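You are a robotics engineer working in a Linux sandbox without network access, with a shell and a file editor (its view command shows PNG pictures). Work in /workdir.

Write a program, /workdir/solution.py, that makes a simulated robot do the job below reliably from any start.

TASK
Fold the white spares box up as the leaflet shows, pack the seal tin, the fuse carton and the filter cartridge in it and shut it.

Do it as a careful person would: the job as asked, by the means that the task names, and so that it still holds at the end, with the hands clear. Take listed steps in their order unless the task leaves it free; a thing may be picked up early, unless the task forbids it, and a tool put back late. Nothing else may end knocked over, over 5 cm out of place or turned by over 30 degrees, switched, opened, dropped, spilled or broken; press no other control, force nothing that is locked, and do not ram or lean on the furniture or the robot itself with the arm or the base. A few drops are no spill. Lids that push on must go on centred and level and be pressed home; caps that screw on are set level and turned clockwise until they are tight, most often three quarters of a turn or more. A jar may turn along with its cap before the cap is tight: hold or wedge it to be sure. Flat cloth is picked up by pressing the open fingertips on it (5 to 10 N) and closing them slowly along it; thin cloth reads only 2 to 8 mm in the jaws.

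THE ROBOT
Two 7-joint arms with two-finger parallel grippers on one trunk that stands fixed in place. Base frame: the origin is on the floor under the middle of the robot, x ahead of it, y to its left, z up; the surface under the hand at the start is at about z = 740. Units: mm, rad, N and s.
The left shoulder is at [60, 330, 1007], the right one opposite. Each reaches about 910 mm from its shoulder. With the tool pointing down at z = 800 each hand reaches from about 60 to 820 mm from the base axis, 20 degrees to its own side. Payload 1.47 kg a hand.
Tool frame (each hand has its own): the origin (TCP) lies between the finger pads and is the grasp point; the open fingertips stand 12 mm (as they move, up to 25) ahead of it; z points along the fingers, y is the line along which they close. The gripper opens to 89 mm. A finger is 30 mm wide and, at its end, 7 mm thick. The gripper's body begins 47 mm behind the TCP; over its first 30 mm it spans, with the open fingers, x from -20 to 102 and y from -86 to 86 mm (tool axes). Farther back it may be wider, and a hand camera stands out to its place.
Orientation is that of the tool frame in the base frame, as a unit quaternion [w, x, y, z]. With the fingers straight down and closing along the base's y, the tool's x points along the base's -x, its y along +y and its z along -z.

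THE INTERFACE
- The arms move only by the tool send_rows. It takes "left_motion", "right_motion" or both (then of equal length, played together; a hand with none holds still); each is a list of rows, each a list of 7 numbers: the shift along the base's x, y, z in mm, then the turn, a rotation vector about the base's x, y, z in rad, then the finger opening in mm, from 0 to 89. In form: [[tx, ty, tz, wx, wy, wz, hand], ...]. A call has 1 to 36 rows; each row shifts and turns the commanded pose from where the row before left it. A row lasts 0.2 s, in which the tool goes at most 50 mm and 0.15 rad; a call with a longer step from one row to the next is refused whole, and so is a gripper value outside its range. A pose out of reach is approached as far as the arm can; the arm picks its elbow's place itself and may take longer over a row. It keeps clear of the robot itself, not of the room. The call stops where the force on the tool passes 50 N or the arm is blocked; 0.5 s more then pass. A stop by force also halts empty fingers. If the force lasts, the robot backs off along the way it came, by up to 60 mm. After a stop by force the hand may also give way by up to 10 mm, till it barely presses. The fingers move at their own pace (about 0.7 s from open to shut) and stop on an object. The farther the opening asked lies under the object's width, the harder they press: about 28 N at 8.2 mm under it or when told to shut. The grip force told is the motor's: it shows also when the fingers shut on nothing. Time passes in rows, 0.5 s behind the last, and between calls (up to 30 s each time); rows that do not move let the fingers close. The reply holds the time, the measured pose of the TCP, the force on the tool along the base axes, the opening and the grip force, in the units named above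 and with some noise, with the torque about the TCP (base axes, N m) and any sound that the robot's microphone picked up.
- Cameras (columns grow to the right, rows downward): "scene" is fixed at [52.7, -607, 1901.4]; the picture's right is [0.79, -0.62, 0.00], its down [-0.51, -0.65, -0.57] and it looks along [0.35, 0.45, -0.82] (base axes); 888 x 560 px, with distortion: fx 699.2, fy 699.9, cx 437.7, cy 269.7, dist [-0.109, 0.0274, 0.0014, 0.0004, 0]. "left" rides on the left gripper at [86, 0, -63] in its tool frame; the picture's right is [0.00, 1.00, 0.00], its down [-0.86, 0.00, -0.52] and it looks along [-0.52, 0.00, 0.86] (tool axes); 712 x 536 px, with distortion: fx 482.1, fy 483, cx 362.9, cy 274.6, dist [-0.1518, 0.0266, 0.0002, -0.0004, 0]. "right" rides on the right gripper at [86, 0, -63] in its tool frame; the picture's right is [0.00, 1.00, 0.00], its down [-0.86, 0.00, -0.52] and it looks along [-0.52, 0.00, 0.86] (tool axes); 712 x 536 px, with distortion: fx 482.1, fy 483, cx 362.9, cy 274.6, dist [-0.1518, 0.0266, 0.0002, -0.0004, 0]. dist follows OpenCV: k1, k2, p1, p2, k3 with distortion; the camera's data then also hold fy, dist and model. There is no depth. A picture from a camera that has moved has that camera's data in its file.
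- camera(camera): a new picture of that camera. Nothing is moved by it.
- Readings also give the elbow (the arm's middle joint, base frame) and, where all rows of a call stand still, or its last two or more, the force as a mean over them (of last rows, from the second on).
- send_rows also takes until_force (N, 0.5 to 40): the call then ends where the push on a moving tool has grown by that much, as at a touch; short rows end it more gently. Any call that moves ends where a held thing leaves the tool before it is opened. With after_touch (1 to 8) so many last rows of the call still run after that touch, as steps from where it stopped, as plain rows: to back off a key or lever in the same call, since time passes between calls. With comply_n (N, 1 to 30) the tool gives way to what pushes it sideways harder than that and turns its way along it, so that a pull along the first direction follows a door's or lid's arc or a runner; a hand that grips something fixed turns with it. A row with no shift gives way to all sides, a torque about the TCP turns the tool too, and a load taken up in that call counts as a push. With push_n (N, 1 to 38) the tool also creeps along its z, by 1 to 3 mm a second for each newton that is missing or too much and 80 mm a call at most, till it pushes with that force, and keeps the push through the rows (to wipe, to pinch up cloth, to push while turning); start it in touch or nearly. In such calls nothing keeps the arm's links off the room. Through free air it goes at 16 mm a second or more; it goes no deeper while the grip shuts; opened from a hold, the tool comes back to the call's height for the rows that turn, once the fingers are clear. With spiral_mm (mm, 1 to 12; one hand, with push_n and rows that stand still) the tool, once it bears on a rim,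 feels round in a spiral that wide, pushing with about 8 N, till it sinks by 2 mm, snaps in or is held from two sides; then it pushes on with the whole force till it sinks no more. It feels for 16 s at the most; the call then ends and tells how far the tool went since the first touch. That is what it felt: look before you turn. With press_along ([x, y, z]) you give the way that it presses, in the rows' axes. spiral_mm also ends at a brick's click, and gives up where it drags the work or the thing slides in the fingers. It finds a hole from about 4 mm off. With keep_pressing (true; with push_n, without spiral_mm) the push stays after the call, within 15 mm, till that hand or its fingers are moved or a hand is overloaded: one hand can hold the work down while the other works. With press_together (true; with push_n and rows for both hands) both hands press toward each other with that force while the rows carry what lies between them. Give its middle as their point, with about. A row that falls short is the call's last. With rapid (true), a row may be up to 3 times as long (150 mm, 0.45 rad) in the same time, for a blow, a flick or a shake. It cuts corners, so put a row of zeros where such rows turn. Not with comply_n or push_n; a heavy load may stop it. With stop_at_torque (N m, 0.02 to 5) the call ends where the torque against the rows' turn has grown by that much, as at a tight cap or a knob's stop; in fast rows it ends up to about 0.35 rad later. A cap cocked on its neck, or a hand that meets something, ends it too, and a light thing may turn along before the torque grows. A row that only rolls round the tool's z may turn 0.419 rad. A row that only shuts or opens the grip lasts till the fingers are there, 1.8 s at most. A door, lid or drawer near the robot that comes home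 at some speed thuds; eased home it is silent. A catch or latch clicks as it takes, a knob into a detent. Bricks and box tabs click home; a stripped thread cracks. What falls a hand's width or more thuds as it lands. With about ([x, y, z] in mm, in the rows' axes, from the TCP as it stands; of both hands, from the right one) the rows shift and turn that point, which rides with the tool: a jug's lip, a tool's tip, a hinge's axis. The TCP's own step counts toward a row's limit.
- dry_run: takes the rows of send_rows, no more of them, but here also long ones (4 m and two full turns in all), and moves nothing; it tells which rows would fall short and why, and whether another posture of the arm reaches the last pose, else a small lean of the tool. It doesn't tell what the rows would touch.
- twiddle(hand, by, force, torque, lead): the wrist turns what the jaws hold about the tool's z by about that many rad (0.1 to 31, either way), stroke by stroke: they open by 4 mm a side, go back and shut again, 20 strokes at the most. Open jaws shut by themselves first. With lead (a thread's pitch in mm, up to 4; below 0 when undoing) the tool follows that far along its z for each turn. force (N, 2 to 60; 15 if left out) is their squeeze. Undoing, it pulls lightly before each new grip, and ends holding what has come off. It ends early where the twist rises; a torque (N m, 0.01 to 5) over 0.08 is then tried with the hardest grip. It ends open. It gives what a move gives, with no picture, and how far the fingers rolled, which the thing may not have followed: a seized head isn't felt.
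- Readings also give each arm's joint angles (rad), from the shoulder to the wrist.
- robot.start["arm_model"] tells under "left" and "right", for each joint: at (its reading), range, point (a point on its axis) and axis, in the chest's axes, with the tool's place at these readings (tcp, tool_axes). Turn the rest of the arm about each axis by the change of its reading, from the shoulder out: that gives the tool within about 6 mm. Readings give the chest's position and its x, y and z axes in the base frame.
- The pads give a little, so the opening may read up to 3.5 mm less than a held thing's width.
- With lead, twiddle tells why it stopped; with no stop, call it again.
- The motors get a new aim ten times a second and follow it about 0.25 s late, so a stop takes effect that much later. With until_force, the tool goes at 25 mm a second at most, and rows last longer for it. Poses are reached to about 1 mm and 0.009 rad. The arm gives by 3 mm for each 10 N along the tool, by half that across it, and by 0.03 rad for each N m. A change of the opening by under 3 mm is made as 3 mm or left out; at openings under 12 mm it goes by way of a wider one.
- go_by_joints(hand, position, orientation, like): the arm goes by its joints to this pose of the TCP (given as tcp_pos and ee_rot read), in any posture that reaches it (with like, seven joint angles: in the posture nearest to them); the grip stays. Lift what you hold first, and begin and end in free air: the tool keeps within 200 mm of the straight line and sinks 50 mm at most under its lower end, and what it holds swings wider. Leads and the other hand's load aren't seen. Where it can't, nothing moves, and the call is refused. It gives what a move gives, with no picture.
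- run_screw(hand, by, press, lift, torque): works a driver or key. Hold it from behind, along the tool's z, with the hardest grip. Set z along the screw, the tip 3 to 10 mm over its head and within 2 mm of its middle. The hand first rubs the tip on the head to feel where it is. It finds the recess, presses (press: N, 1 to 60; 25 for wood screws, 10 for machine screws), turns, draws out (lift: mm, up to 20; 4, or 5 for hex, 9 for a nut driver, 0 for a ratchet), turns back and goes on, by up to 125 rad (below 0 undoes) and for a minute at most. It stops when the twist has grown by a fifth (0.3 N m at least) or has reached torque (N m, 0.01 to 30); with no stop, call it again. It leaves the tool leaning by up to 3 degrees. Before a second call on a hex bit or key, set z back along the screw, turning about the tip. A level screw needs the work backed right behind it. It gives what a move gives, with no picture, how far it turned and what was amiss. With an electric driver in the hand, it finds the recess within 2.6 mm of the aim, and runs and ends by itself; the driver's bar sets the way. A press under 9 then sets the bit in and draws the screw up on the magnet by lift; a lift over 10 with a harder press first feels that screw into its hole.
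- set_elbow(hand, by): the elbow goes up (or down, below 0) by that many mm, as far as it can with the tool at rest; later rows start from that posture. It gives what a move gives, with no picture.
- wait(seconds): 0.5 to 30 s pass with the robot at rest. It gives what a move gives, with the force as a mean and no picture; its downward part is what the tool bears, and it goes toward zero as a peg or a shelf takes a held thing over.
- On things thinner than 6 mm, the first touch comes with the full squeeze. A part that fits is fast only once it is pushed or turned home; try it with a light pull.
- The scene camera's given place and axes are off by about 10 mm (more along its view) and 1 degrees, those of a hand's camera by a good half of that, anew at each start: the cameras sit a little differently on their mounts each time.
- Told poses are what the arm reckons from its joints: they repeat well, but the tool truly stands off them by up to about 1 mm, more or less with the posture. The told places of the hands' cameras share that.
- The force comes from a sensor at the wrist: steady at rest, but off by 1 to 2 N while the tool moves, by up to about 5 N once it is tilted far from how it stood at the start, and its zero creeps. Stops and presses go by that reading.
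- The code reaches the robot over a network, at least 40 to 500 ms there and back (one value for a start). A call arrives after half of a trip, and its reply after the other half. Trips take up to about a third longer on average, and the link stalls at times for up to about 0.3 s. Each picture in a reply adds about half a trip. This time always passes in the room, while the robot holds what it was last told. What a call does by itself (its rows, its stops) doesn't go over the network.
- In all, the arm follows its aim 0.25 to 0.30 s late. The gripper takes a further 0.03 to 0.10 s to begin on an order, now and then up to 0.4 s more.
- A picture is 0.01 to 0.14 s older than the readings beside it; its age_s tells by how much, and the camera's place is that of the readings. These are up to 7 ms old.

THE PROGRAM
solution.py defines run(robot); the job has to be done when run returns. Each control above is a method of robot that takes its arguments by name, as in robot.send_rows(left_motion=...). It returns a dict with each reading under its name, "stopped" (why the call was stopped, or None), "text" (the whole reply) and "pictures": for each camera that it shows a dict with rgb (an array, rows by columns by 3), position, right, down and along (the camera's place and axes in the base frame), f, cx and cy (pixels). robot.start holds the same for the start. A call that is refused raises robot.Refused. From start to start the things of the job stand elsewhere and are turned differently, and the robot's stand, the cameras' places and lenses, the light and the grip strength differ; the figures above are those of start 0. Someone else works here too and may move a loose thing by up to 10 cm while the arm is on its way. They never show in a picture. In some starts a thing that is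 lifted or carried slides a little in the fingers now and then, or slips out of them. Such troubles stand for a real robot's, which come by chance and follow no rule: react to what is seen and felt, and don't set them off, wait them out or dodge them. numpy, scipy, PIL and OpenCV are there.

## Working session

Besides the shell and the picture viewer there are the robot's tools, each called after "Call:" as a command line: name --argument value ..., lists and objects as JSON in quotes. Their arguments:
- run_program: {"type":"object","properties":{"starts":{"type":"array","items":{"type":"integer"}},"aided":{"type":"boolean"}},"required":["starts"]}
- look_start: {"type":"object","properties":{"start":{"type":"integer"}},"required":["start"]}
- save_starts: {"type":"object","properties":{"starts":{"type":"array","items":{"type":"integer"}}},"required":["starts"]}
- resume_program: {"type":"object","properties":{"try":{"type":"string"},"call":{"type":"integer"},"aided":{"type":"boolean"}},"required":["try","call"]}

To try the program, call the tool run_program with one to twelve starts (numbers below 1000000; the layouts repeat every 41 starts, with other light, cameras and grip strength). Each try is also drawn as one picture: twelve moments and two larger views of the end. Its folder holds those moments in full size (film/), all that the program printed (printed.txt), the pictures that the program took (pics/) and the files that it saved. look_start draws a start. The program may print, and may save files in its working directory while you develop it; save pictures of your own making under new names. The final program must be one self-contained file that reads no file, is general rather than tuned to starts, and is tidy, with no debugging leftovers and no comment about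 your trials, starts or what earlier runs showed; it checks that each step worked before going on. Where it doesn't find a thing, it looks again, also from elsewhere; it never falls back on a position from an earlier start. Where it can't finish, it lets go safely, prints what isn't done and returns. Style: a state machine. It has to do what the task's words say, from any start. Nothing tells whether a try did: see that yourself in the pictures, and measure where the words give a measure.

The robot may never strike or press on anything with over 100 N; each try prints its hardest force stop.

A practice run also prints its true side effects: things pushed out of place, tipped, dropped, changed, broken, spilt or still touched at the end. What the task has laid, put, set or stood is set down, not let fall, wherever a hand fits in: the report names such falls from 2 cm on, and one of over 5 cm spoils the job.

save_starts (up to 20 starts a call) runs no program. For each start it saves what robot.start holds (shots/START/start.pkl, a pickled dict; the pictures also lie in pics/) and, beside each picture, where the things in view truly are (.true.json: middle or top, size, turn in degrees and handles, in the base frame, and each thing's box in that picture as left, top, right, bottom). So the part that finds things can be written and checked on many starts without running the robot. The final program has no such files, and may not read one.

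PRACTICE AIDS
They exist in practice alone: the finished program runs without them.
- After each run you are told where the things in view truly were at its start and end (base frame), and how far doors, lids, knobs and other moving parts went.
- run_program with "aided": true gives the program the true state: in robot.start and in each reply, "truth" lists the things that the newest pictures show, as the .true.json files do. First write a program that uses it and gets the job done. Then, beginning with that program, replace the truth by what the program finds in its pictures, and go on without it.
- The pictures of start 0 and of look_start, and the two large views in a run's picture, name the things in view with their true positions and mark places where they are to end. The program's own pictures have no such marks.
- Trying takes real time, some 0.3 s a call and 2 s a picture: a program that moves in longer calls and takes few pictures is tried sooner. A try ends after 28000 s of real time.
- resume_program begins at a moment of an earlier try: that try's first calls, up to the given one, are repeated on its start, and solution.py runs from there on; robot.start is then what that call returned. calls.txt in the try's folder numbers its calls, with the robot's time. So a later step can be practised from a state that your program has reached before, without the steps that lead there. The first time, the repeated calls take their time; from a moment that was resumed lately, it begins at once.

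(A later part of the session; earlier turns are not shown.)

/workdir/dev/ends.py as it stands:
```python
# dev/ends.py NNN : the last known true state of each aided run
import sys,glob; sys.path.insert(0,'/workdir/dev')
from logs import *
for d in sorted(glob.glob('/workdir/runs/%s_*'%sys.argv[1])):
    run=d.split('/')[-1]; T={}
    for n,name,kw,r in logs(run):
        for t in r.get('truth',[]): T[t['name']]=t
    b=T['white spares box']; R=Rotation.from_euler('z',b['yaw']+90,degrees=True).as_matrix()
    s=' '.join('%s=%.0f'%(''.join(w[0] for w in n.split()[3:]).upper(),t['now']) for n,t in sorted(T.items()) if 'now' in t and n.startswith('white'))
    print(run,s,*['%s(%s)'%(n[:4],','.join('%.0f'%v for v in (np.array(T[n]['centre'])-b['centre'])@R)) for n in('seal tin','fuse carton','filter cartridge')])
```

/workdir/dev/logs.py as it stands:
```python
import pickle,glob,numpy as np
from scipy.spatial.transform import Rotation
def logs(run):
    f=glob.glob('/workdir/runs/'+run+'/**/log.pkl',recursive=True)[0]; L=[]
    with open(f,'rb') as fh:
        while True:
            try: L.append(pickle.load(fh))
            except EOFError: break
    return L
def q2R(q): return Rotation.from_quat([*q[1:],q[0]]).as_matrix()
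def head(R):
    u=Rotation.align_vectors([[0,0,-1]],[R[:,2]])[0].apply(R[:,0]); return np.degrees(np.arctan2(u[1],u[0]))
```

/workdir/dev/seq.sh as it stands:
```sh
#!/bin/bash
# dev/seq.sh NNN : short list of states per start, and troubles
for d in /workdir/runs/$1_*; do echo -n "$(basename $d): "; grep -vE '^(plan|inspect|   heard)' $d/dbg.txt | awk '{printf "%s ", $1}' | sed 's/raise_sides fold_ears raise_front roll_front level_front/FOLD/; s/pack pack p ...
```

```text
truly, at the start (base frame, mm): white spares box middle [569.0, 183.0, 741.0], turned -95.0 degrees; seal tin middle [451.0, -93.0, 750.0], turned 156.0 degrees; white spares box inside top [570.0, 183.0, 743.0], turned -95.0 degrees; fuse carton middle [642.0, -60.0, 750.0], turned 148.0 degrees; filter cartridge middle [610.0, -160.0, 750.0], turned -14.0 degrees; white spares box inner wall middle [419.0, 196.0, 741.0], turned to -0.0 degrees (shut 90.0, open 0.0); white spares box wall top middle [448.0, 193.0, 741.0], turned to -0.0 degrees (shut 90.0, open 0.0); white spares box front wall middle [477.0, 191.0, 741.0], turned to -0.0 degrees (shut 90.0, open 0.0); white spares box left front ear middle [485.0, 298.0, 741.0], turned to -0.0 degrees (shut 90.0, open 0.0); white spares box right front ear middle [467.0, 84.0, 741.0], turned to -0.0 degrees (shut 90.0, open 0.0); white spares box left side middle [578.0, 290.0, 741.0], turned to -0.0 degrees (shut 90.0, open 0.0); white spares box right side middle [560.0, 76.0, 741.0], turned to -0.0 degrees (shut 90.0, open 0.0); worn seal middle [522.0, 388.0, 745.0], turned 90.0 degrees; knurled piston nut middle [592.0, 513.0, 872.0], turned -90.0 degrees; white spares box back wall middle [661.0, 175.0, 741.0], turned to -0.0 degrees (shut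 90.0, open 0.0); follower plate middle [592.0, 513.0, 858.0], turned 90.0 degrees
truly, at the end (base frame, mm): white spares box middle [510.0, 22.0, 741.0], turned 0.0 degrees; knurled piston nut middle [592.0, 513.0, 872.0], turned -90.0 degrees; follower plate middle [592.0, 513.0, 858.0], turned 90.0 degrees; new seal middle [592.0, 513.0, 847.0], turned 90.0 degrees; grease tub middle [332.0, -520.0, 764.0], turned -90.0 degrees; guide ring middle [592.0, 513.0, 834.0], turned 90.0 degrees; new seal middle [592.0, 513.0, 820.0], turned 90.0 degrees; worn seal middle [522.0, 388.0, 745.0], turned 90.0 degrees; oil bottle middle [332.0, -668.0, 785.0], turned -90.0 degrees; care caddy middle [512.0, -645.0, 750.0], turned -90.0 degrees; worn seal middle [612.0, 388.0, 745.0], turned 90.0 degrees
truly, parts that move: white spares box inner wall turns from 90 (shut) to 0 (open) degrees: -0 at the start, -0 to 109.7 on the way, 87.5 at the end; white spares box wall top turns from 90 (shut) to 0 (open) degrees: -0 at the start, -0.1 to 97.6 on the way, 91.7 at the end; white spares box front wall turns from 90 (shut) to 0 (open) degrees: -0 at the start, -0.1 to 90.5 on the way, 89.4 at the end; white spares box left front ear turns from 90 (shut) to 0 (open) degrees: -0 at the start, -23.6 to 154.8 on the way, 89.6 at the end; white spares box right front ear turns from 90 (shut) to 0 (open) degrees: -0 at the start, -24.1 to 152.4 on the way, 89.6 at the end; white spares box left side turns from 90 (shut) to 0 (open) degrees: -0 at the start, -0 to 145.7 on the way, 89.5 at the end; white spares box right side turns from 90 (shut) to 0 (open) degrees: -0 at the start, -0.1 to 145.9 on the way, 90.1 at the end; white spares box back wall turns from 90 (shut)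 to 0 (open) degrees: -0 at the start, -0.3 to 90.5 on the way, 87.6 at the end
The box is folded, packed and shut.

start 972: the program ran to its end; ended at 632 s after 338 calls; force stops 0; side effects: none; picture: runs/117_start972/film.png
truly, at the start (base frame, mm): white spares box middle [490.0, 116.0, 741.0], turned -72.0 degrees; seal tin middle [606.0, -88.0, 750.0], turned -31.0 degrees; white spares box inside top [492.0, 116.0, 743.0], turned -72.0 degrees; fuse carton middle [472.0, -134.0, 750.0], turned -1.0 degrees; filter cartridge middle [528.0, -67.0, 750.0], turned 17.0 degrees; white spares box left side middle [457.0, 218.0, 741.0], turned to -0.0 degrees (shut 90.0, open 0.0); white spares box left front ear middle [369.0, 189.0, 741.0], turned to -0.0 degrees (shut 90.0, open 0.0); white spares box front wall middle [403.0, 87.0, 741.0], turned to -0.0 degrees (shut 90.0, open 0.0); white spares box wall top middle [375.0, 78.0, 741.0], turned to -0.0 degrees (shut 90.0, open 0.0); white spares box inner wall middle [348.0, 69.0, 741.0], turned to -0.0 degrees (shut 90.0, open 0.0); white spares box left back ear middle [544.0, 246.0, 741.0], turned to 0.0 degrees (shut 90.0, open 0.0); white spares box back wall middle [578.0, 145.0, 741.0], turned to -0.0 degrees (shut 90.0, open 0.0); white spares box right front ear middle [436.0, -15.0, 741.0], turned to -0.0 degrees (shut 90.0, open 0.0); white spares box right side middle [524.0, 14.0, 741.0], turned to -0.0 degrees (shut 90.0, open 0.0); white spares box left lid wing middle [634.0, 264.0, 741.0], turned to 0.0 degrees (shut 90.0, open 0.0); white spares box right back ear middle [611.0, 43.0, 741.0], turned to 0.0 degrees (shut 90.0, open 0.0)
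truly, at the end (base frame, mm): white spares box middle [468.0, 23.0, 741.0], turned 0.0 degrees; grease tub middle [282.0, -470.0, 764.0], turned -90.0 degrees; care caddy middle [462.0, -595.0, 750.0], turned -90.0 degrees; oil bottle middle [282.0, -618.0, 785.0], turned -90.0 degrees
truly, parts that move: white spares box left side turns from 90 (shut) to 0 (open) degrees: -0 at the start, -0 to 146.4 on the way, 89.2 at the end; white spares box left front ear turns from 90 (shut) to 0 (open) degrees: -0 at the start, -25.6 to 154.3 on the way, 89.6 at the end; white spares box front wall turns from 90 (shut) to 0 (open) degrees: -0 at the start, -0.1 to 90.7 on the way, 89.5 at the end; white spares box wall top turns from 90 (shut) to 0 (open) degrees: -0 at the start, -0 to 88.6 on the way, 85 at the end; white spares box inner wall turns from 90 (shut) to 0 (open) degrees: -0 at the start, -0 to 128.5 on the way, 95.2 at the end; white spares box left back ear turns from 90 (shut) to 0 (open) degrees: 0 at the start, -25.5 to 163.7 on the way, 89.5 at the end; white spares box back wall turns from 90 (shut) to 0 (open) degrees: -0 at the start, -0.6 to 90.5 on the way, 87.5 at the end; white spares box right front ear turns from 90 (shut) to 0 (open) degrees: -0 at the start, -24.5 to 153.2 on the way, 89.6 at the end
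The box is folded, packed and shut.
```

```bash
cd /workdir && cp -r src old/src_117 && grep -H "Trouble\|STOP\|TILT" runs/117_*/dbg.txt | head -30; dev/seq.sh 117 | head -40; python dev/ends.py 117 | head -40
```

```text
runs/117_start968/dbg.txt:Trouble in make_room: the fuse carton is not between the fingers
runs/117_start968/dbg.txt:   STOP #109 stopped in row 4 (right hand): the force on the tool passed its limit at 50 N (the reading ['fold_ears', 'hold', 'press']
117_start958: survey drag FOLD PACK SHUT The 
117_start959: survey drag FOLD PACK SHUT The 
117_start960: survey make_room drag drag drag FOLD PACK SHUT The 
117_start962: survey make_room drag FOLD PACK SHUT The 
117_start963: survey make_room drag make_room drag drag drag drag FOLD PACK SHUT The 
117_start964: survey drag drag FOLD PACK SHUT The 
117_start965: survey make_room make_room make_room drag FOLD PACK SHUT The 
117_start967: survey drag drag FOLD PACK SHUT The 
117_start968: survey make_room Trouble make_room drag raise_sides STOP fold_ears raise_front roll_front level_front PACK SHUT The 
Trouble in make_room: the fuse carton is not between the fingers
   STOP #109 stopped in row 4 (right hand): the force on the tool passed its limit at 50 N (the reading ['fold_ears', 'hold', 'press']
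117_start969: survey drag drag raise_sides fold_ears pull raise_front roll_front level_front PACK SHUT The 
117_start971: survey drag drag FOLD PACK SHUT The 
117_start972: survey drag drag FOLD PACK SHUT The 
117_start958 BW=88 FW=89 IW=88 LBE=89 LFE=90 LLW=97 LS=89 L=93 LF=87 RBE=89 RFE=90 RLW=98 RS=90 WT=91 seal(-11,33,12) fuse(38,-1,12) filt(-16,-35,12)
117_start959 BW=88 FW=90 IW=95 LBE=90 LFE=90 LLW=98 LS=89 L=92 LF=86 RBE=89 RFE=90 RLW=98 RS=90 WT=85 seal(-14,33,12) fuse(37,-1,12) filt(-13,-37,12)
117_start960 BW=88 FW=89 IW=88 LBE=90 LFE=90 LLW=97 LS=90 L=92 LF=87 RBE=90 RFE=90 RLW=100 RS=90 WT=91 seal(-12,32,12) fuse(36,-1,12) filt(-12,-38,12)
117_start962 BW=88 FW=89 IW=90 LBE=89 LFE=90 LLW=97 LS=89 L=92 LF=87 RBE=90 RFE=90 RLW=98 RS=90 WT=89 seal(-14,34,12) fuse(34,-0,12) filt(-15,-36,12)
117_start963 BW=88 FW=89 IW=89 LBE=89 LFE=90 LLW=97 LS=89 L=92 LF=87 RBE=89 RFE=90 RLW=98 RS=89 WT=90 seal(-13,34,12) fuse(36,2,12) filt(-10,-36,12)
117_start964 BW=88 FW=89 IW=90 LBE=89 LFE=90 LLW=98 LS=90 L=92 LF=87 RBE=90 RFE=90 RLW=99 RS=90 WT=89 seal(-13,34,12) fuse(35,1,12) filt(-15,-35,12)
117_start965 BW=88 FW=89 IW=88 LBE=89 LFE=90 LLW=97 LS=89 L=93 LF=87 RBE=90 RFE=90 RLW=98 RS=90 WT=91 seal(-12,36,12) fuse(36,3,12) filt(-14,-33,12)
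117_start967 BW=88 FW=89 IW=88 LBE=89 LFE=90 LLW=98 LS=90 L=93 LF=87 RBE=89 RFE=90 RLW=99 RS=90 WT=92 seal(-16,34,12) fuse(36,1,12) filt(-16,-35,12)
117_start968 BW=88 FW=89 IW=91 LBE=89 LFE=90 LLW=97 LS=89 L=92 LF=87 RBE=90 RFE=90 RLW=98 RS=90 WT=89 seal(-12,30,12) fuse(38,-2,12) filt(-14,-39,12)
117_start969 BW=88 FW=89 IW=90 LBE=89 LFE=90 LLW=98 LS=89 L=92 LF=87 RBE=90 RFE=90 RLW=98 RS=90 WT=89 seal(-10,35,12) fuse(37,0,12) filt(-14,-34,12)
117_start971 BW=88 FW=89 IW=88 LBE=89 LFE=90 LLW=97 LS=90 L=93 LF=87 RBE=90 RFE=90 RLW=99 RS=90 WT=92 seal(-12,35,12) fuse(36,2,12) filt(-13,-35,12)
117_start972 BW=88 FW=90 IW=95 LBE=90 LFE=90 LLW=97 LS=89 L=92 LF=86 RBE=90 RFE=90 RLW=97 RS=89 WT=85 seal(-11,36,12) fuse(37,2,12) filt(-14,-34,12)
```

```bash
cd /workdir && cat dev/mk.sh && wc -l src/*.py && ls runs | tail -20
```

```text
#!/bin/bash
# dev/mk.sh [clean | extra files]
cd /workdir
if [ "$1" = clean ]; then cat src/[a-f]_*.py > solution.py; else cat src/[a-f]_*.py src/dbg.py "$@" > solution.py; fi
python -m py_compile solution.py
  329 src/a_base.py
  256 src/b_see.py
  142 src/c_room.py
  227 src/d_fold.py
   50 src/dbg.py
  191 src/e_lid.py
  551 src/f_job.py
 1746 total
111_start954
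111_start955
111_start957
112_start952
113_start952
114_start952
115_start825
116_start825
117_start958
117_start959
117_start960
117_start962
117_start963
117_start964
117_start965
117_start967
117_start968
117_start969
117_start971
117_start972
```

```bash
cd /workdir && python dev/log.py 117_start968 104 113 both; cat src/d_fold.py
```

```text
105 t202 fold_ears.travel |l -119,147,66 f=-0,0,-0 w12.3 |r -2,-12,25 f=0,-1,-0 w49.7   | 
108 t204 hold.shift |l -120,147,66 f=-0,0,-0 w12.3 |r -1,-12,11 f=0,-0,-0 w49.7   | 
109 t206 hold.press |l -120,146,66 f=-0,0,-0 w12.3 |r 1,-8,10 f=-0,-1,1 w49.7 STOP  | @499,170,1
110 t207 hold.press |l -120,146,66 f=-0,0,-0 w12.3 |r 2,-8,10 f=-5,-7,23 w52.4   | 
111 t208 hold.press |l -120,146,66 f=-0,0,-0 w12.3 |r 1,-7,10 f=-1,-1,23 w52.0   | @500,170,1
112 t210 fold_ears.travel |l -119,148,66 f=-0,0,-0 w12.3 |r 1,-7,10 f=-2,-1,25 w52.4   | 
113 t212 fold_ears.fold_ear |l -119,123,8 f=-0,0,0 w12.3 |r 1,-7,10 f=-2,-1,26 w52.4   | 


# ---------------------------------------------------------------- folding the tray
# The blank lies with its lid away from the robot. One hand holds it down, the other one folds.

MID = CARD / 2                          # height of the creases over the table
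HAND_AT = {1: 'left', -1: 'right'}


class Flap(namedtuple('Flap', 'name hinge out length camera top lean push', defaults=[28, 10])):
    """A panel to fold: a point under its crease, the way out to its edge, and how the hand goes about it.

    That is: the side of the hand's camera, the angle to fold to, the greatest lean, and the push that lifts the edge.
    """

    def pad(self, out, z, lean, g, finger=1):
        """The tip of the outer (or, with -1, the inner) pad at this place beside the crease."""
        R = axes(leaning(self.out, lean), self.camera)
        return tip_at(self.hinge + self.out * out + Z * z, R, g, self.out * finger)

    def above(self, g=45):
        return self.pad(self.length + 10, 60, 5, g)


def over_hold(point, toward, lean, camera, g):
    return tip_at(point + Z * 25, axes(leaning(toward, lean), camera), g)


def hold(arms, hand, force):
    """Comes down from a pose of over_hold and keeps the card pressed."""
    arms.shift(hand, -Z * 13, step=12)
    arms.press(hand, force)


def bear_on(arms, hand, way, push, free):
    """Moves on along `way` until the finger pushes with about that force, and only lightly on the table."""
    for _ in range(4):
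        felt = arms.force(hand) - free
        missing = push + felt @ way
        if abs(missing) < 1.2 and felt[2] < 8:
            return
        arms.shift(hand, way * np.clip(missing / STIFFNESS, -4, 5) + Z * beyond(felt[2], 6) / 5, step=2)


def roll_up(arms, hand, flap):
    """Takes the pad, and by friction the edge that it bears on, up round the flap's crease."""
    start = tip_of(arms.aim[hand], flap.out) - flap.hinge
    radius, floor, g = start @ flap.out, start[2], arms.aim[hand].g
    arms.go(hand, *(flap.pad(radius * cos(t), floor + radius * sin(t), 5 + t / 4, g) for t in range(5, 51, 5)), step=6)


def lift_flap(arms, hand, flap):
    """Lays a pad against the edge of a flap that lies flat, and rolls it up; harder, if the edge slips off."""
    for push in flap.push + vec(0, 3, 5):
        arms.go(hand, flap.pad(flap.length + 10, 25, 5, 45), flap.pad(flap.length + 10, 4, 5, 45), step=12)
        free = arms.force(hand)
        arms.lower(hand, 7, tip_of(arms.pose(hand), flap.out)[2] - TABLE - 2, force=2, step=0.8)
        arms.floor[hand] = tip_of(arms.aim[hand], flap.out)[2] - TABLE
        down = moved(arms.aim[hand], -Z * 1.2 - flap.out)
        arms.go(hand, down, moved(down, -flap.out * (8 + push / STIFFNESS)), step=2.5)
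        bear_on(arms, hand, -flap.out, push, free)
        if (arms.force(hand) - free) @ flap.out < push / 2:
            raise Trouble('the finger found no edge to bear on')
        roll_up(arms, hand, flap)
        if (arms.force(hand) - free) @ flap.out > 3:
            return
    raise Trouble('the %s slips off the finger' % flap.name)


def fold_over(arms, hand, flap, g):
    """Lets a lifted flap sink back, gets under its edge and pushes it round."""
    r = flap.length

    def pushing(t):
        lean = min(np.interp(t, [40, 90, 150], [10, 18, 28]), flap.lean)
        under = np.interp(t, [20, 80, 110, 150], [11, 14, 13, 6])
        if t > 90 - lean:
            out, z = (r - under) * cos(t), (r - under) * sin(t)
        else:
            out, z = r * cos(t) - under * sin(lean), r * sin(t) - under * cos(lean)
        return flap.pad(out + MID * sin(t), max(3.5, MID + z - MID * cos(t)), lean, np.interp(t, [90, 130], [g, 14]))

    arms.go(hand, flap.pad(r * cos(50) + 10, r * sin(50) + 6, 15, g), flap.pad(r + 8, 30, 10, g),
            flap.pad(r + 6, 3.5, 10, g), step=14)
    arms.go(hand, *map(pushing, range(10, min(flap.top, 140) + 1, 10)), step=8)
    if flap.top > 140:
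        arms.go(hand, pushing(flap.top), step=2)


def let_rise(arms, hand, flap):
    """Lets go of a flap that was folded so far over that it springs back to about upright."""
    back = [(-22, -14, 25, 20), (2, -5, 20, 45), (22, 8, 20, 45)]
    arms.go(hand, *(flap.pad(out, flap.length + z, min(lean, flap.lean), g) for out, z, lean, g in back), step=12)


def side_wall(box, side):
    return Flap(HAND_AT[side] + ' side', box.at(0, side * 81.5), box.L * side, 49.5, box.A, 156)


def over_base(box, side):
    """Where the other hand holds while this side is worked on."""
    return over_hold(box.at(0, -side * 12), -box.L * side, 25, -box.L * side, 50)


def at_ear(box, side, end, along, inward, back=0):
    """The inner pad's tip beside an ear's crease, with the outer finger just outside the side wall."""
    out = box.L * side
    g = max(12, (inward + np.interp(along, [-22, 0], [7, 11])) / cos(22))
    point = box.at(end * (63 + along), side * (81.5 - inward), max(8, 3.5 + g * sin(22)))
    R = axes(leaning(out, 22), box.A)
    return tip_at(point - R[:, 2] * back, R, g, -out)


def over_ear(box, side, end):
    return at_ear(box, side, end, 56, -36, 65)


def fold_ear(arms, box, side, end):
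    """Sweeps an ear round with the inner finger, while the outer one backs the side wall.

    A back ear is folded farther: one that stands out over the back wall jams it.
    """
    sweep = [(56, -10), (54, 6), (47, 20), (37, 30), (22, 37), (0, 37), (-22, 31), (-38, 23)] + [(-38, 14)] * (end > 0)
    for path, step in (([(56, -36, 2)], 15), (sweep, 9), ([(-52, 26), (-78, 26), (-78, 26, 55)], 14)):
        arms.go(HAND_AT[side], *(at_ear(box, side, end, *p) for p in path), step=step)


def straighten(arms, box, side):
    """Pushes a side wall upright again, which its ears have levered outward."""
    path = [(30, 60), (24, 35), (0, 35), (20, 38), (24, 70)]
    arms.go(HAND_AT[side], *(side_wall(box, side).pad(*p, 20, 30) for p in path), step=15)


def inner_wall(box):
    return Flap('inner wall', box.at(-118, 0), -box.A, 52.5, box.L, 110, push=8)


def behind_front(box):
    """Where the left hand holds while the front wall is raised."""
    return over_hold(box.at(32, 0), box.A, 30, box.L, 0)


def raise_front_wall(arms, box, free):
    """Goes on from the creased inner wall: bears on its fold, and takes the front wall up by it."""
    wall = Flap('front wall', box.at(-66.5, 0), -box.A, 58, box.L, 90)
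    arms.go('right', wall.pad(63, 34, 8, 65), wall.pad(63, 5, 5, 65), step=9)
    arms.go('right', wall.pad(63, arms.floor['right'] - 0.9, 5, 65), step=2)
    arms.shift('right', box.A * 9, step=2.5)
    bear_on(arms, 'right', box.A, 9, free)
    roll_up(arms, 'right', wall)
    fold_over(arms, 'right', wall, 65)
    arms.go('right', wall.pad(45, 45, 20, 65), wall.pad(60, 100, 20, 65), step=15)


def on_back_ears(box, z, g):
    return tip_at(box.at(68, 0, z), axes(leaning(box.A, 15), box.A), g)


def hold_sides(arms, box):
    """Pushes both back ears down, which stands the sides upright and levels the front ears.

    The hand keeps its height, not its force: on the ears' slanting edges the fingertips curl in.
    """
    arms.go('left', on_back_ears(box, 60, 89), step=12)
    free = arms.force('left')
    arms.go('left', *(on_back_ears(box, z, g) for z, g in ((55, 86), (49.5, 72), (39, 72))), step=1.5)
    if (arms.force('left') - free)[2] < 2:
        raise Trouble('the fingers missed the back ears')


def rolling(box, out, z, lean, g, aside=0):
    """The right hand's inner pad at the front wall. Leaning `aside`, it leaves room for the left hand."""
    R = turn(box.A, aside) @ axes(leaning(-box.A, lean), box.L)
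    return tip_at(box.at(-66.5 - out, -25, z + 15 * sin(aside)), R, g, box.A)


def before_front(box):
    return rolling(box, 85, 112, 15, 60)


def roll_inner_wall(arms, box):
    """Rolls the inner wall over the ears with one finger, while the other one backs the front wall."""
    def round_crease(t, r):
        out, z = -8 - r * cos(t) - MID * sin(t), 53 - r * sin(t) + MID * cos(t)
        lean = np.interp(t, [0, 30, 65], [30, 22, 0])
        return rolling(box, out, z, lean, (2.5 - out) / cos(lean))

    arms.go('right', rolling(box, 85, 58, 15, 60), rolling(box, 66, 64, 25, 60), step=15)
    arms.go('right', *(rolling(box, *p, 28, 62) for p in [(48, 74), (24, 78), (0, 78), (-25, 75), (-44, 68)]), step=7)
    arms.go('right', *(round_crease(t, 36 + t / 20) for t in range(-10, 61, 10)), step=5)
    squeeze = [(-31, 19, 34, 0), (-33, 13, 36, 10), (-35, 6, 38, 22),
               (-27, 6, 30, 22), (-20, 6, 22, 22), (-4, 6, 0, 22)]
    arms.go('right', *(rolling(box, out, z, 0, g, aside) for out, z, g, aside in squeeze), step=3, rest=2)
    if arms.width('right') > 27:
        arms.shift('right', 0 * Z, 89, rest=3)
        raise Trouble('the inner wall did not come down')


def on_wall_top(box, z, aside=0):
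    return tip_at(box.at(-62, 52 + aside, z + 15 * sin(40)), axes(leaning(box.L, 40), box.L), 0)


def press_tabs(arms, box):
    """The left hand presses the front wall's top, while the right one lets the tabs find their slots."""
    arms.go('left', on_back_ears(box, 90, 89), step=12)
    arms.go('left', moved(on_wall_top(box, 105, 50), box.A * 70), on_wall_top(box, 80, 15), on_wall_top(box, 60))
    for force in (27, 36, 38):
        arms.press('left', force)
        for g in (0, 17):
            arms.shift('right', 0 * Z, g, rest=3)
        if 'click' in arms.heard:
            break
    arms.go('right', rolling(box, -19, 10, 0, 32, 22), rolling(box, -19, 70, 0, 32, 22), step=15)
    arms.release('left')


def fold_poses(box):
    """The poses in folding that take the longest and the shortest reach."""
    for side in (1, -1):
        yield HAND_AT[side], over_ear(box, side, 1)
        yield HAND_AT[side], at_ear(box, side, 1, 47, 20)
        yield HAND_AT[side], at_ear(box, side, -1, 56, -36)
        yield HAND_AT[-side], over_base(box, side)
    yield 'left', behind_front(box)
    yield 'left', on_back_ears(box, 80, 89)
    yield 'right', rolling(box, -35, 6, 0, 38)
    yield 'right', over_spare(box.at(34, 0), box.deg, 56, 70)
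```

```bash
cd /workdir && cat src/f_job.py
```

```text
# ---------------------------------------------------------------- the job

OTHER = {'left': 'right', 'right': 'left'}
PARKED = {hand: looking_down(430, 420 * OUTWARD[hand], 460, 0, 10) for hand in HANDS}
OVERVIEW = {'left': looking_down(540, 250, 500), 'right': looking_down(540, -170, 500)}
SURVEY = {'left': [looking_down(500, 280, 420, 80, 22), looking_down(520, 90, 420, -80)],
          'right': [looking_down(470, -120, 400, -80, 26), looking_down(500, 70, 420, 80)]}
SEARCH = [('right', -40, 80), ('right', -440, -80), ('right', -260, 80), ('left', 420, 80), ('left', 140, -80)]
HAND_HIGH = np.vstack([patch(-50, 50, -86, 86, pitch=50), patch(50, 115, -20, 20, pitch=40)])
WALLS = np.vstack([patch(-57, -57, -78, 78, pitch=4), patch(62, 62, -78, 78, pitch=4),
                   patch(-57, 62, -78, -78, pitch=4), patch(-57, 62, 78, 78, pitch=4)])
Carried = namedtuple('Carried', 'hand name point heading hang')     # where from, and how far it hangs below the tips


class Job:
    """A state machine: each state is a method that names the next state."""

    # For each state: how often it may be entered, and where to go on after trouble in it.
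    STATES = {
        'survey': (3, 'survey'),
        'inspect_tray': (40, 'inspect_tray'),
        'plan': (40, 'inspect_tray'),
        'make_room': (8, 'inspect_tray'),
        'drag': (14, 'inspect_tray'),
        'pull': (4, 'inspect_tray'),
        'raise_sides': (4, 'inspect_tray'),
        'fold_ears': (3, 'inspect_tray'),
        'raise_front': (4, 'inspect_tray'),
        'roll_front': (4, 'inspect_tray'),
        'level_front': (4, 'inspect_tray'),
        'pack': (18, 'inspect_tray'),
        'lay_flat': (5, 'inspect_tray'),
        'inspect_lid': (12, 'inspect_lid'),
        'turn_tray': (4, 'inspect_lid'),
        'crease': (4, 'inspect_lid'),
        'raise_lid': (3, 'inspect_lid'),
        'close_lid': (3, 'inspect_shut'),
        'catch_lid': (2, 'inspect_shut'),
        'tuck_lid': (5, 'inspect_shut'),
        'inspect_shut': (8, 'inspect_shut'),
    }

    def __init__(self, robot):
        self.robot, self.arms = robot, Arms(robot)
        self.lenses = {hand: Lens() for hand in HANDS}
        self.box = self.room = self.way = self.needed = self.blocking = self.carried = self.flush = None
        self.flat, self.fold, self.todo = True, 'raise_sides', [-1, 1]
        self.folded = {}                # for flaps that have been lifted: whether their folding went through
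        self.spares, self.askew, self.visits = {}, {}, Counter()
        self.fallen = {}                # for spares that have slipped: the tries left at taking them out of the tray
        self.undone = ['folding the box', 'packing the spares', 'shutting the lid']

    def run(self, state='survey'):
        troubles = Counter()
        while state != 'done':
            self.visits[state] += 1
            limit, after_trouble = self.STATES[state]
            if self.visits[state] > limit or troubles[state] > 4:
                print('Giving up at %s.' % state)
                break
            try:
                state = getattr(self, state)()
            except (Trouble, self.robot.Refused) as trouble:
                print('Trouble in %s: %s' % (state, trouble))
                troubles[state] += 1
                if state in (self.fold, 'crease'):
                    self.room.awkward.append(self.box)
                self.back_off()
                state = after_trouble
        self.back_off()
        print('Not done: %s.' % ', '.join(self.undone) if self.undone else 'The box is folded, packed and shut.')

    def finished(self, step):
        self.undone = [other for other in self.undone if other != step]

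    def back_off(self):
        """Sets down what is carried, lets go of all else and takes the hands clear; one that holds down goes last."""
        arms = self.arms

        def let_go(hand):
            if hand in arms.strain:
                arms.release(hand)
            elif arms.width(hand) > arms.aim[hand].g + 2:
                arms.shift(hand, 0 * Z, min(89, arms.width(hand) + 20), rest=2)
            arms.shift(hand, Z * beyond(TABLE + 75, tip_of(arms.aim[hand])[2]), step=15)

        steps = [self.put_back, *(partial(let_go, hand) for hand in sorted(HANDS, key=arms.strain.__contains__)),
                 lambda: arms.travel(PARKED, over=200), *(partial(arms.settle, h, PARKED[h]) for h in HANDS)]
        for step in steps:
            for hand in HANDS:
                arms.sync(hand)
            with suppress(Trouble, self.robot.Refused):
                step()

    # ---- looking

    def view(self, hand):
        return View(self.robot.camera(camera=hand)['pictures'][hand], self.lenses[hand])

    def look(self, goals, over=130):
        """Takes both hands to these poses, with the arms well set, and gives their views."""
        self.arms.travel(goals, over)
        for hand in HANDS:
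            self.arms.settle(hand, goals[hand])
        return [self.view(hand) for hand in HANDS]

    def watching(self, hand, aside, eye=35, target=35):
        """A look at the box from this hand's side, or from as near to there as the arm reaches with ease."""
        wish = np.maximum(self.box.at(eye, 0, 450) + Y * aside * OUTWARD[hand], (380, -np.inf, 0))
        easy = vec(400, 200 * OUTWARD[hand], wish[2])
        poses = [looking(point, self.box.at(target, 0)) for point in np.linspace(wish, easy, 21)]
        return min(poses, key=lambda pose: beyond(stretch(hand, pose), 590))

    def locate(self, sure, maybe, aside, eye, target):
        """Finds the box by a part that is sure to show; gives both hands' views and which other parts show too."""
        for goals, half in (({h: self.watching(h, aside, eye, target) for h in HANDS}, 140), (OVERVIEW, 280)):
            views = self.look(goals)
            box = fit_box(views, [sure], self.box, (14, 7, 3))
            if showing(views, sure, box) < 0.7:
                box = match_box(views, [sure], self.box.o, half, self.box.deg + np.arange(-48, 49, 3))
                box = fit_box(views, [sure], box, (14, 7, 3))
            if showing(views, sure, box) < 0.7:
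                continue
            parts = [part for part in maybe if showing(views, part, box) > 0.6]
            unfolded = ['front'] * ('inner wall' not in self.folded)
            expected, self.box = self.box, fit_box(views, sorted({sure, *parts, *unfolded}), box, (4, 3))
            if goals is OVERVIEW or np.linalg.norm(self.box.o - expected.o) > 40:
                raise Trouble('the box is not where it was left')
            return views, parts
        raise Trouble('the box is not to be seen')

    def confirm(self, parts, hands=HANDS):
        if any(shifted(self.view(hand), parts, self.box) for hand in hands):
            raise Trouble('the box has moved')

    def spot(self, name, views, middle=vec(520, 0, 0), half=560, floor=0):
        """Notes where a spare shows best in these views; tells whether it does. A fallen one may lie any way up."""
        spare, fallen = SPARES[name], name in self.fallen
        limit = 1.3 if spare.round else 2.2
        looks = [spare, UPTURNED[name]] if fallen and name in UPTURNED else [spare]
        found = [(misfit, place) for view, look in product(views, looks)
                 for misfit, place in view.spares(look, middle, half, floor)
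                 if misfit < limit + 3.5 * fallen and self.room.on_table(place)]
        if found:
            misfit, self.spares[name] = min(found, key=lambda item: item[0])
            self.askew[name] = misfit > limit
        return bool(found)

    def search(self, names):
        """Looks from one place after another until all these spares are found."""
        for hand, y, heading in SEARCH:
            if not names:
                return
            self.arms.travel({hand: looking_down(self.room.edge + 190, y, 410, heading, 27),
                              OTHER[hand]: PARKED[OTHER[hand]]}, over=250)
            views = [self.view(hand)]
            names = [name for name in SPARES if not self.spot(name, views) and name in names]
        if names:
            raise Trouble('not to be seen: ' + ', '.join(names))

    def revisit(self, name, hand, floor=0):
        """Checks a spare's place, and searches if it is gone. Under glare only a little of its colour shows."""
        place, views = self.spares[name], []
        for camera in (hand, OTHER[hand]):
            views.append(self.view(camera))
            if self.spot(name, views[-1:], place.o, 130, floor):
                return True
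        if coloured(views, SPARES[name], place.world(SPARES[name].body) + Z * 20) > 0.08:
            return True
        self.search([name])
        return False

    # ---- handling the spares

    def points_of(self, names):
        return np.vstack([self.spares[name].world(SPARES[name].body) for name in names])

    def grip_for(self, name):
        """The best hand and heading to take a spare with, and the room that the fingers have then."""
        spare, place = SPARES[name], self.spares[name]
        others = self.points_of([other for other in SPARES if other != name])
        if 'folding the box' not in self.undone:
            others = np.vstack([others, self.box.world(WALLS)])
        choices = []
        for hand in HANDS:
            for heading in range(-90, 91, 10) if spare.round else wrap(place.deg + vec(90, -90)):
                room = finger_room(name, place, heading, others)
                cost = beyond(10, room) ** 2 + (heading / 45) ** 2 + beyond(abs(heading), 130)
                cost += 10 * self.room.crowding(place.o[None], Place(*place.o[:2], heading).world(HAND_HIGH))
                reach = stretch(hand, over_spare(place.o, heading, spare.width, 75))
                cost += beyond(reach, 620) ** 2 + 50 * ((place.o[1] - self.box.o[1] - 80) * OUTWARD[hand] < 0)
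                choices.append((cost, hand, heading, room))
        return min(choices)[1:]

    def first_to_take(self, name):
        """This spare, or else the neighbour that leaves the fingers no room at it."""
        if self.grip_for(name)[2] > 2:
            return name
        others = [other for other in SPARES if other != name and not self.packed(other)]
        return min(others, key=lambda other: gap(self.points_of([name]), self.points_of([other])), default=name)

    def take(self, name):
        """Looks at a spare from close by and grips it. Tells whether it was still there."""
        arms, width, place = self.arms, SPARES[name].width, self.spares[name]
        hand, heading, _ = self.grip_for(name)
        arms.travel({hand: over_spare(place.o, heading, width, 75, width + 24),
                     OTHER[hand]: self.watching(OTHER[hand], 280)}, over=100)
        if not self.revisit(name, hand) or np.linalg.norm(self.spares[name].o - place.o) > 12:
            return False
        heading += 0 if SPARES[name].round else wrap(2 * (self.spares[name].deg - place.deg)) / 2
        point = self.spares[name].o
        top, highest, slack = (57, 30, 9) if name in self.fallen else (27, 12, 4.5)
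        arms.go(hand, *(over_spare(point, heading, width, z, width + 12) for z in (70, top)), step=20)
        hang = top - arms.lower(hand, top - 7, top - 10, force=3, step=4)
        if hang > highest:
            raise Trouble('the fingers came down on something')
        arms.shift(hand, 0 * Z, width - 9, rest=3)
        if not -4.5 < arms.width(hand) - width < slack:
            raise Trouble('the %s is not between the fingers' % name)
        self.carried = Carried(hand, name, point, heading, max(7, hang))
        return True

    def carry(self, *stations):
        """Takes the spare through these (point, heading, height of its underside)."""
        hand, name, _, _, hang = self.carried
        width = SPARES[name].width
        why, _ = self.arms.send({hand: [over_spare(point, heading, width, z + hang) for point, heading, z in stations]},
                                step=24, swing=0.12)
        if why:
            self.arms.shift(hand, 0 * Z, rest=1)
        if self.arms.width(hand) < width - 6:
            self.carried, self.fallen[name] = None, 4
            self.spares[name] = Place(*self.arms.pose(hand).p[:2], self.spares[name].deg)
            raise Trouble('the %s slipped out of the fingers' % name)
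        if why:
            raise Trouble('the arm ' + why)

    def set_down(self, point, heading):
        """Lowers the spare until it stands, and lets go."""
        arms, (hand, name, _, _, hang) = self.arms, self.carried
        width = SPARES[name].width
        self.carry((point, heading, 40))
        if arms.lower(hand, 38 + hang, 33, force=2.5, step=2.5) < 23:
            raise Trouble('the %s came down on something' % name)
        arms.shift(hand, 0 * Z, width + 7, rest=2)
        self.carried, self.spares[name] = None, Place(*point[:2], heading + 90)
        self.fallen.pop(name, None)
        arms.go(hand, *(over_spare(point, heading, width, z, g) for z, g in ((60, width + 7), (90, 89))), step=20)

    def put_back(self):
        if self.carried:
            hand, _, point, heading, _ = self.carried
            self.carry((vec(*self.arms.aim[hand].p[:2], TABLE), heading, 64), (point, heading, 64))
            self.set_down(point, heading)

    def packed(self, name):
        a, l, _ = self.box.local(self.points_of([name])).T
        return a.min() > -52 and a.max() < 60 and abs(l).max() < 72

    def spot_in_tray(self, name):
        """The spare's own place in the tray, or the nearest one that is still free, and the hand's heading there."""
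        spare = SPARES[name]
        others = [other for other in SPARES if other != name]
        others = np.vstack([WALLS, self.box.local(self.points_of(others))])
        spots = np.vstack([[*spare.spot, 0], patch(-30, 38, -48, 48, pitch=4)])
        fingers = patch(-15, 15, -spare.width / 2 - 14, spare.width / 2 + 14, pitch=5)
        choices = []
        for deg in (0, -30, 30, -60, 60, 90):
            room = gap(spots[:, None] + np.vstack([spare.body @ turn(Z, 90).T, fingers]) @ turn(Z, deg).T, others)
            cost = np.linalg.norm(spots - spots[0], axis=1) + 30 * beyond(4, room) + abs(deg) / 3
            choices.append((cost.min(), deg, np.argmin(cost)))
        _, deg, best = min(choices)
        return self.box.world(spots[best]), wrap(2 * (self.box.deg + deg)) / 2

    # ---- folding

    def above(self, flap):
        return flap.above(89 if flap.name in self.folded else 45)

    def fold_flap(self, hand, flap):
        """Folds a flap over, and gives the force without load. One that has been up before is straddled, not lifted."""
        g, free = self.above(flap).g, self.arms.force(hand)
        if flap.name not in self.folded:
            lift_flap(self.arms, hand, flap)
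        self.folded[flap.name] = False
        fold_over(self.arms, hand, flap, g)
        self.folded[flap.name] = True
        return free

    def to_fold(self, name, views, under, least=0.8):
        """Whether a flap's folding was broken off, or it still hides the table at these points."""
        return not self.folded.get(name, True) or bare(views, self.box.world(under)) < least

    def lead(self, hand, on_wall, way, thickness, g):
        """Grips a wall of that thickness, from the opening g, and leads the box through these places."""
        arms = self.arms
        arms.travel({hand: on_wall(self.box, 70, g), OTHER[hand]: self.watching(OTHER[hand], 280)}, over=100)
        self.confirm(('lid',), [OTHER[hand]])
        pinch(arms, hand, on_wall(self.box, 31, g), thickness)
        arms.go(hand, *(on_wall(place, 31, 0) for place in way[:0:-3][::-1]), step=12, swing=0.07)
        unpinch(arms, hand, Z * 40)
        self.box = way[-1]

    # ---- the states

    def survey(self):
        """Finds the blank, the spares and the free table, and learns how the cameras sit."""
        arms = self.arms
        arms.follow({hand: [Pose(vec(400, 260 * OUTWARD[hand], 1130), arms.aim[hand].R, 89)] for hand in HANDS})
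        for hand in HANDS:
            arms.settle(hand, OVERVIEW[hand])
        views = [self.view(hand) for hand in HANDS]
        for hand in HANDS:
            for pose in SURVEY[hand]:
                arms.travel({hand: pose, OTHER[hand]: PARKED[OTHER[hand]]}, over=300)
                views.append(self.view(hand))
        box = match_box(views, FLAT, vec(540, 60, TABLE), 300, range(-180, 180, 4))
        self.box = fit_box(views, FLAT, box, (14, 7, 5, 4, 3), list(self.lenses.values()))
        if np.mean([showing(views, part, self.box) for part in FLAT]) < 0.6:
            raise Trouble('the blank is not to be seen')
        self.room = Room(views, self.box)
        self.search([name for name in SPARES if not self.spot(name, views)])
        self.room.measure(self.spares)
        return 'plan'

    def inspect_tray(self):
        """Looks how far the tray has come, which checks the last step and tells the next one."""
        views, parts = self.locate('lid', ('front', 'sides', 'rim'), 125, -70, 35)
        box, across, unfolded_ear = self.box, {-1: views[:1], 1: views[1:]}, patch(96, 106, 85, 85, 30, 2)
        for name, place in list(self.spares.items()):
            self.spot(name, views, place.o, 150)
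        if self.to_fold('inner wall', views, patch(-138, -130, -60, 60), 0.3):
            sides = [side for side in (-1, 1)
                     if self.to_fold(side_wall(box, side).name, views, patch(-40, 40, side * 104, side * 122))]
            ears = [(side, end) for side in (1, -1) for end in (-1, 1)
                    if self.to_fold((side, end), across[side], unfolded_ear * (end, side, 1), 0.6)]
            self.fold, self.todo = 'raise_sides' if sides else 'fold_ears' if ears else 'raise_front', sides or ears
            self.flat = len(sides) == 2
            return 'plan'
        rolled = 'rim' in parts and bare(views, box.world(patch(-110, -90, -60, 60))) > 0.8
        if not rolled or 'click' not in self.arms.heard:
            self.fold, self.flat = 'roll_front', False
            return 'plan'
        self.finished('folding the box')
        return 'pack'

    def plan(self):
        """Decides whether the next fold can be made where the box lies, and what is in the way."""
        slack = (12 if self.flat else 20) + 2 * beyond(self.visits['drag'], 4) ** 2 + 5 * self.visits['pull'] ** 2
        goal = self.room.place_to_fold(self.box, self.spares, slack)
        self.way = [] if goal is self.box else self.room.way(self.box, goal, BLANK, self.spares, not self.flat)
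        self.needed = np.vstack([goal.world(FOLD_LOW), *(place.world(BLANK) for place in self.way)])
        hits = in_way(self.needed[:, :2], self.spares, 8 if self.flat else 0)
        self.blocking = [name for name, hit in zip(self.spares, hits) if hit]
        if self.blocking:
            return 'make_room'
        return self.fold if not self.way else 'drag' if self.flat else 'pull'

    def make_room(self):
        name = self.first_to_take(self.blocking[0])
        if self.take(name):
            hand, _, point, heading, _ = self.carried
            aside = self.room.spot_aside(hand, name, self.spares, self.needed)
            self.carry((point, heading, 40), (aside, heading, 40))
            self.set_down(aside, heading)
        return 'inspect_tray'

    def drag(self):
        """Slides the flat blank along its way, as far as the wrists can turn with it."""
        way = list(takewhile(lambda place: abs(place.deg - self.way[0].deg) < 62, self.way))
        way = way[:1] + way[:0:-3][::-1]
        middle = Place(*np.mean([numbers(way[0]), numbers(way[-1])], axis=0))
        self.arms.travel(on_blank(middle, way[0], 25), over=130)
        self.confirm(FLAT)
        slide(self.arms, way, partial(on_blank, middle))
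        self.box = Place(*way[-1].o[:2], wrap(way[-1].deg))
        return 'inspect_tray'

    def pull(self):
        """Brings a box that has strayed in folding back by a side that is up."""
        side = 1 if self.folded.get('left side') else -1
        self.lead(HAND_AT[side], partial(on_side_wall, side), self.way, CARD, 50)
        return 'inspect_tray'

    def raise_sides(self):
        for side in self.todo:
            hand, holder, flap = HAND_AT[side], HAND_AT[-side], side_wall(self.box, side)
            self.arms.travel({hand: self.above(flap), holder: over_base(self.box, side)})
            self.confirm(('front', 'lid'))
            hold(self.arms, holder, 26)
            self.fold_flap(hand, flap)
            let_rise(self.arms, hand, flap)
        return 'inspect_tray'

    def fold_ears(self):
        arms, box = self.arms, self.box
        for side, ears in groupby(self.todo, key=lambda ear: ear[0]):
            hand, holder, ends = HAND_AT[side], HAND_AT[-side], [end for _, end in ears]
            arms.travel({hand: over_ear(box, side, ends[0]), holder: over_base(box, side)})
            self.confirm(('front', 'lid'))
            hold(arms, holder, 26)
            for end in ends:
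                arms.travel({hand: over_ear(box, side, end)}, over=75)
                self.folded[side, end] = False
                fold_ear(arms, box, side, end)
                self.folded[side, end] = True
            straighten(arms, box, side)
        return 'inspect_tray'

    def raise_front(self):
        arms, box = self.arms, self.box
        arms.reach_round({'right': self.above(inner_wall(box)), 'left': behind_front(box)})
        self.confirm(('lid',))
        hold(arms, 'left', 28)
        free = self.fold_flap('right', inner_wall(box))
        raise_front_wall(arms, box, free)
        return 'inspect_tray'

    def roll_front(self):
        arms, box = self.arms, self.box
        arms.reach_round({'right': before_front(box), 'left': on_back_ears(box, 80, 89)})
        self.confirm(('lid',), ['left'])
        hold_sides(arms, box)
        roll_inner_wall(arms, box)
        press_tabs(arms, box)
        return 'level_front' if 'click' in arms.heard else 'inspect_tray'

    def level_front(self):
        """The tabs click before they are fully home: two fingertips across the wall's top press it level."""
        above = over_hold(self.box.at(-65, 0, RIM), self.box.A, 0, self.box.A, 50)
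        self.arms.travel({'right': above, 'left': self.watching('left', 280)})
        hold(self.arms, 'right', 36)
        return 'inspect_tray'

    def pack(self):
        """Puts the next spare in its place. One that fell into the tray stays there only if it cannot be taken."""
        loose = [name for name, tries in self.fallen.items() if tries > 0 and self.grip_for(name)[2] > 2]
        loose += [name for name in SPARES if not self.packed(name)]
        if not loose:
            self.finished('packing the spares')
            return 'turn_tray'
        name = self.todo = self.first_to_take(loose[0])
        if name in self.fallen:
            self.fallen[name] -= 1
            if self.askew.get(name):
                return 'lay_flat'
        if self.take(name):
            hand, _, point, heading, _ = self.carried
            (spot, turned), way = self.spot_in_tray(name), self.box.o - point
            before = point + unit(way) * beyond(np.linalg.norm(way), 150)
            self.carry((point, heading, 40), (before, heading, 40), (before, heading, 64), (spot, turned, 64))
            self.confirm(('lid',), [OTHER[hand]])
            self.set_down(spot, turned)
            self.revisit(name, hand, CARD)
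        return 'pack'

    def lay_flat(self):
        """Takes a spare that has fallen askew to a free place, and lets go of it aslant, so that it settles flat."""
        arms, name = self.arms, self.todo
        if self.take(name):
            hand, _, point, heading, _ = self.carried
            aside = self.room.spot_aside(hand, name, self.spares, self.box.world(FOLD_LOW))
            self.carry((point, heading, 64), (aside, heading, 64), (aside, heading, 40))
            held = arms.aim[hand]
            arms.go(hand, tip_at(tip_of(held), held.R @ turn(Y, 36), held.g))
            arms.lower(hand, 65, 20, force=2.5, step=2.5)
            self.carried, self.spares[name], self.askew[name] = None, Place(*aside[:2], heading + 90), False
            arms.shift(hand, 0 * Z, SPARES[name].width + 20, rest=3)
            arms.shift(hand, Z * 70, step=15)
        return 'inspect_tray'

    def inspect_lid(self):
        """Looks how far the lid has come, which checks the last step and tells the next one."""
        views, parts = self.locate('rim', ('lid',), 150, 85, 85)
        box = self.box
        if 'lid' in self.folded:
            return 'close_lid'
        if 'lid' in parts and self.room.place_to_shut(box, 25 * self.visits['turn_tray']) is not box:
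            return 'turn_tray'
        self.todo = [side for side in (1, -1)
                     if self.to_fold(wing(box, side).name, views, patch(175, 205, side * 100, side * 112))]
        self.todo += [0] * int(self.to_fold('tuck', views, patch(272, 275, -45, 45), 0.5))
        return 'crease' if self.todo else 'raise_lid'

    def turn_tray(self):
        """Takes the tray by its front wall and swings it round, so that both hands reach its lid."""
        way = self.room.way(self.box, self.room.place_to_shut(self.box), TRAY, {}, gripped=True)
        self.lead('right', on_front_wall, way, 10, 32)
        return 'inspect_lid'

    def crease(self):
        """Folds the wings (sides 1 and -1) and the tuck (0) while the lid still lies flat."""
        arms, box = self.arms, self.box
        flaps = [wing(box, side) if side else tuck(box) for side in self.todo]
        arms.travel({'left': self.above(flaps[0]), 'right': over_lid(box)})
        hold(arms, 'right', 34)
        for side, flap in zip(self.todo, flaps):
            if flap is not flaps[0]:
                arms.travel({'left': self.above(flap)})
            free = self.fold_flap('left', flap)
            if side:
                set_wing(arms, free)
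                let_rise(arms, 'left', flap)
            else:
                arms.go('left', flap.pad(30, 45, 15, 45), flap.pad(32, 70, 15, 45), step=14)
        return 'inspect_lid'

    def raise_lid(self):
        arms, box = self.arms, self.box
        arms.travel({'right': on_far_side(box, 70, 32), 'left': on_wing(box, 0, 30, 55)}, over=100)
        pinch(arms, 'right', on_far_side(box, 31, 32), CARD)
        swing_lid(arms, box)
        self.folded['lid'] = True
        unpinch(arms, 'right', Z * 40)
        return 'inspect_lid'

    def close_lid(self):
        bring_lid_over(self.arms, self.box)
        return 'tuck_lid'

    def catch_lid(self):
        """Gets back to a lid that has stayed part of the way down."""
        astride = astride_lid(self.box, 147)
        goals = {'left': moved(astride, -astride.R[:, 2] * 50), 'right': thumb(self.box, -112, 78, 25)}
        self.arms.travel(goals, over=190)
        self.arms.go('left', astride, step=8)
        return 'tuck_lid'

    def tuck_lid(self):
        tuck_in(self.arms, self.box)
        self.flush = press_lid(self.arms, self.box)
        return 'inspect_shut'

    def inspect_shut(self):
        """A shut lid hides the spares from above, and does not hide the table before the box from behind."""
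        views, _ = self.locate('rim', (), 130, -60, 0)
        box = self.box
        inside = box.world(patch(-55, 60, -70, 70, 23, 4))
        if any(coloured(views, SPARES[name], inside) > 0.025 for name in ('fuse carton', 'filter cartridge')):
            return 'close_lid'
        self.arms.travel({'left': looking(box.at(230, 0, 280), box.at(-30, 0, RIM))}, over=200)
        if not self.flush or bare([self.view('left')], box.world(patch(-77, -75, -60, 60, 54, 5))) < 0.5:
            return 'catch_lid'
        self.finished('shutting the lid')
        return 'done'


def run(robot):
    Job(robot).run()
```

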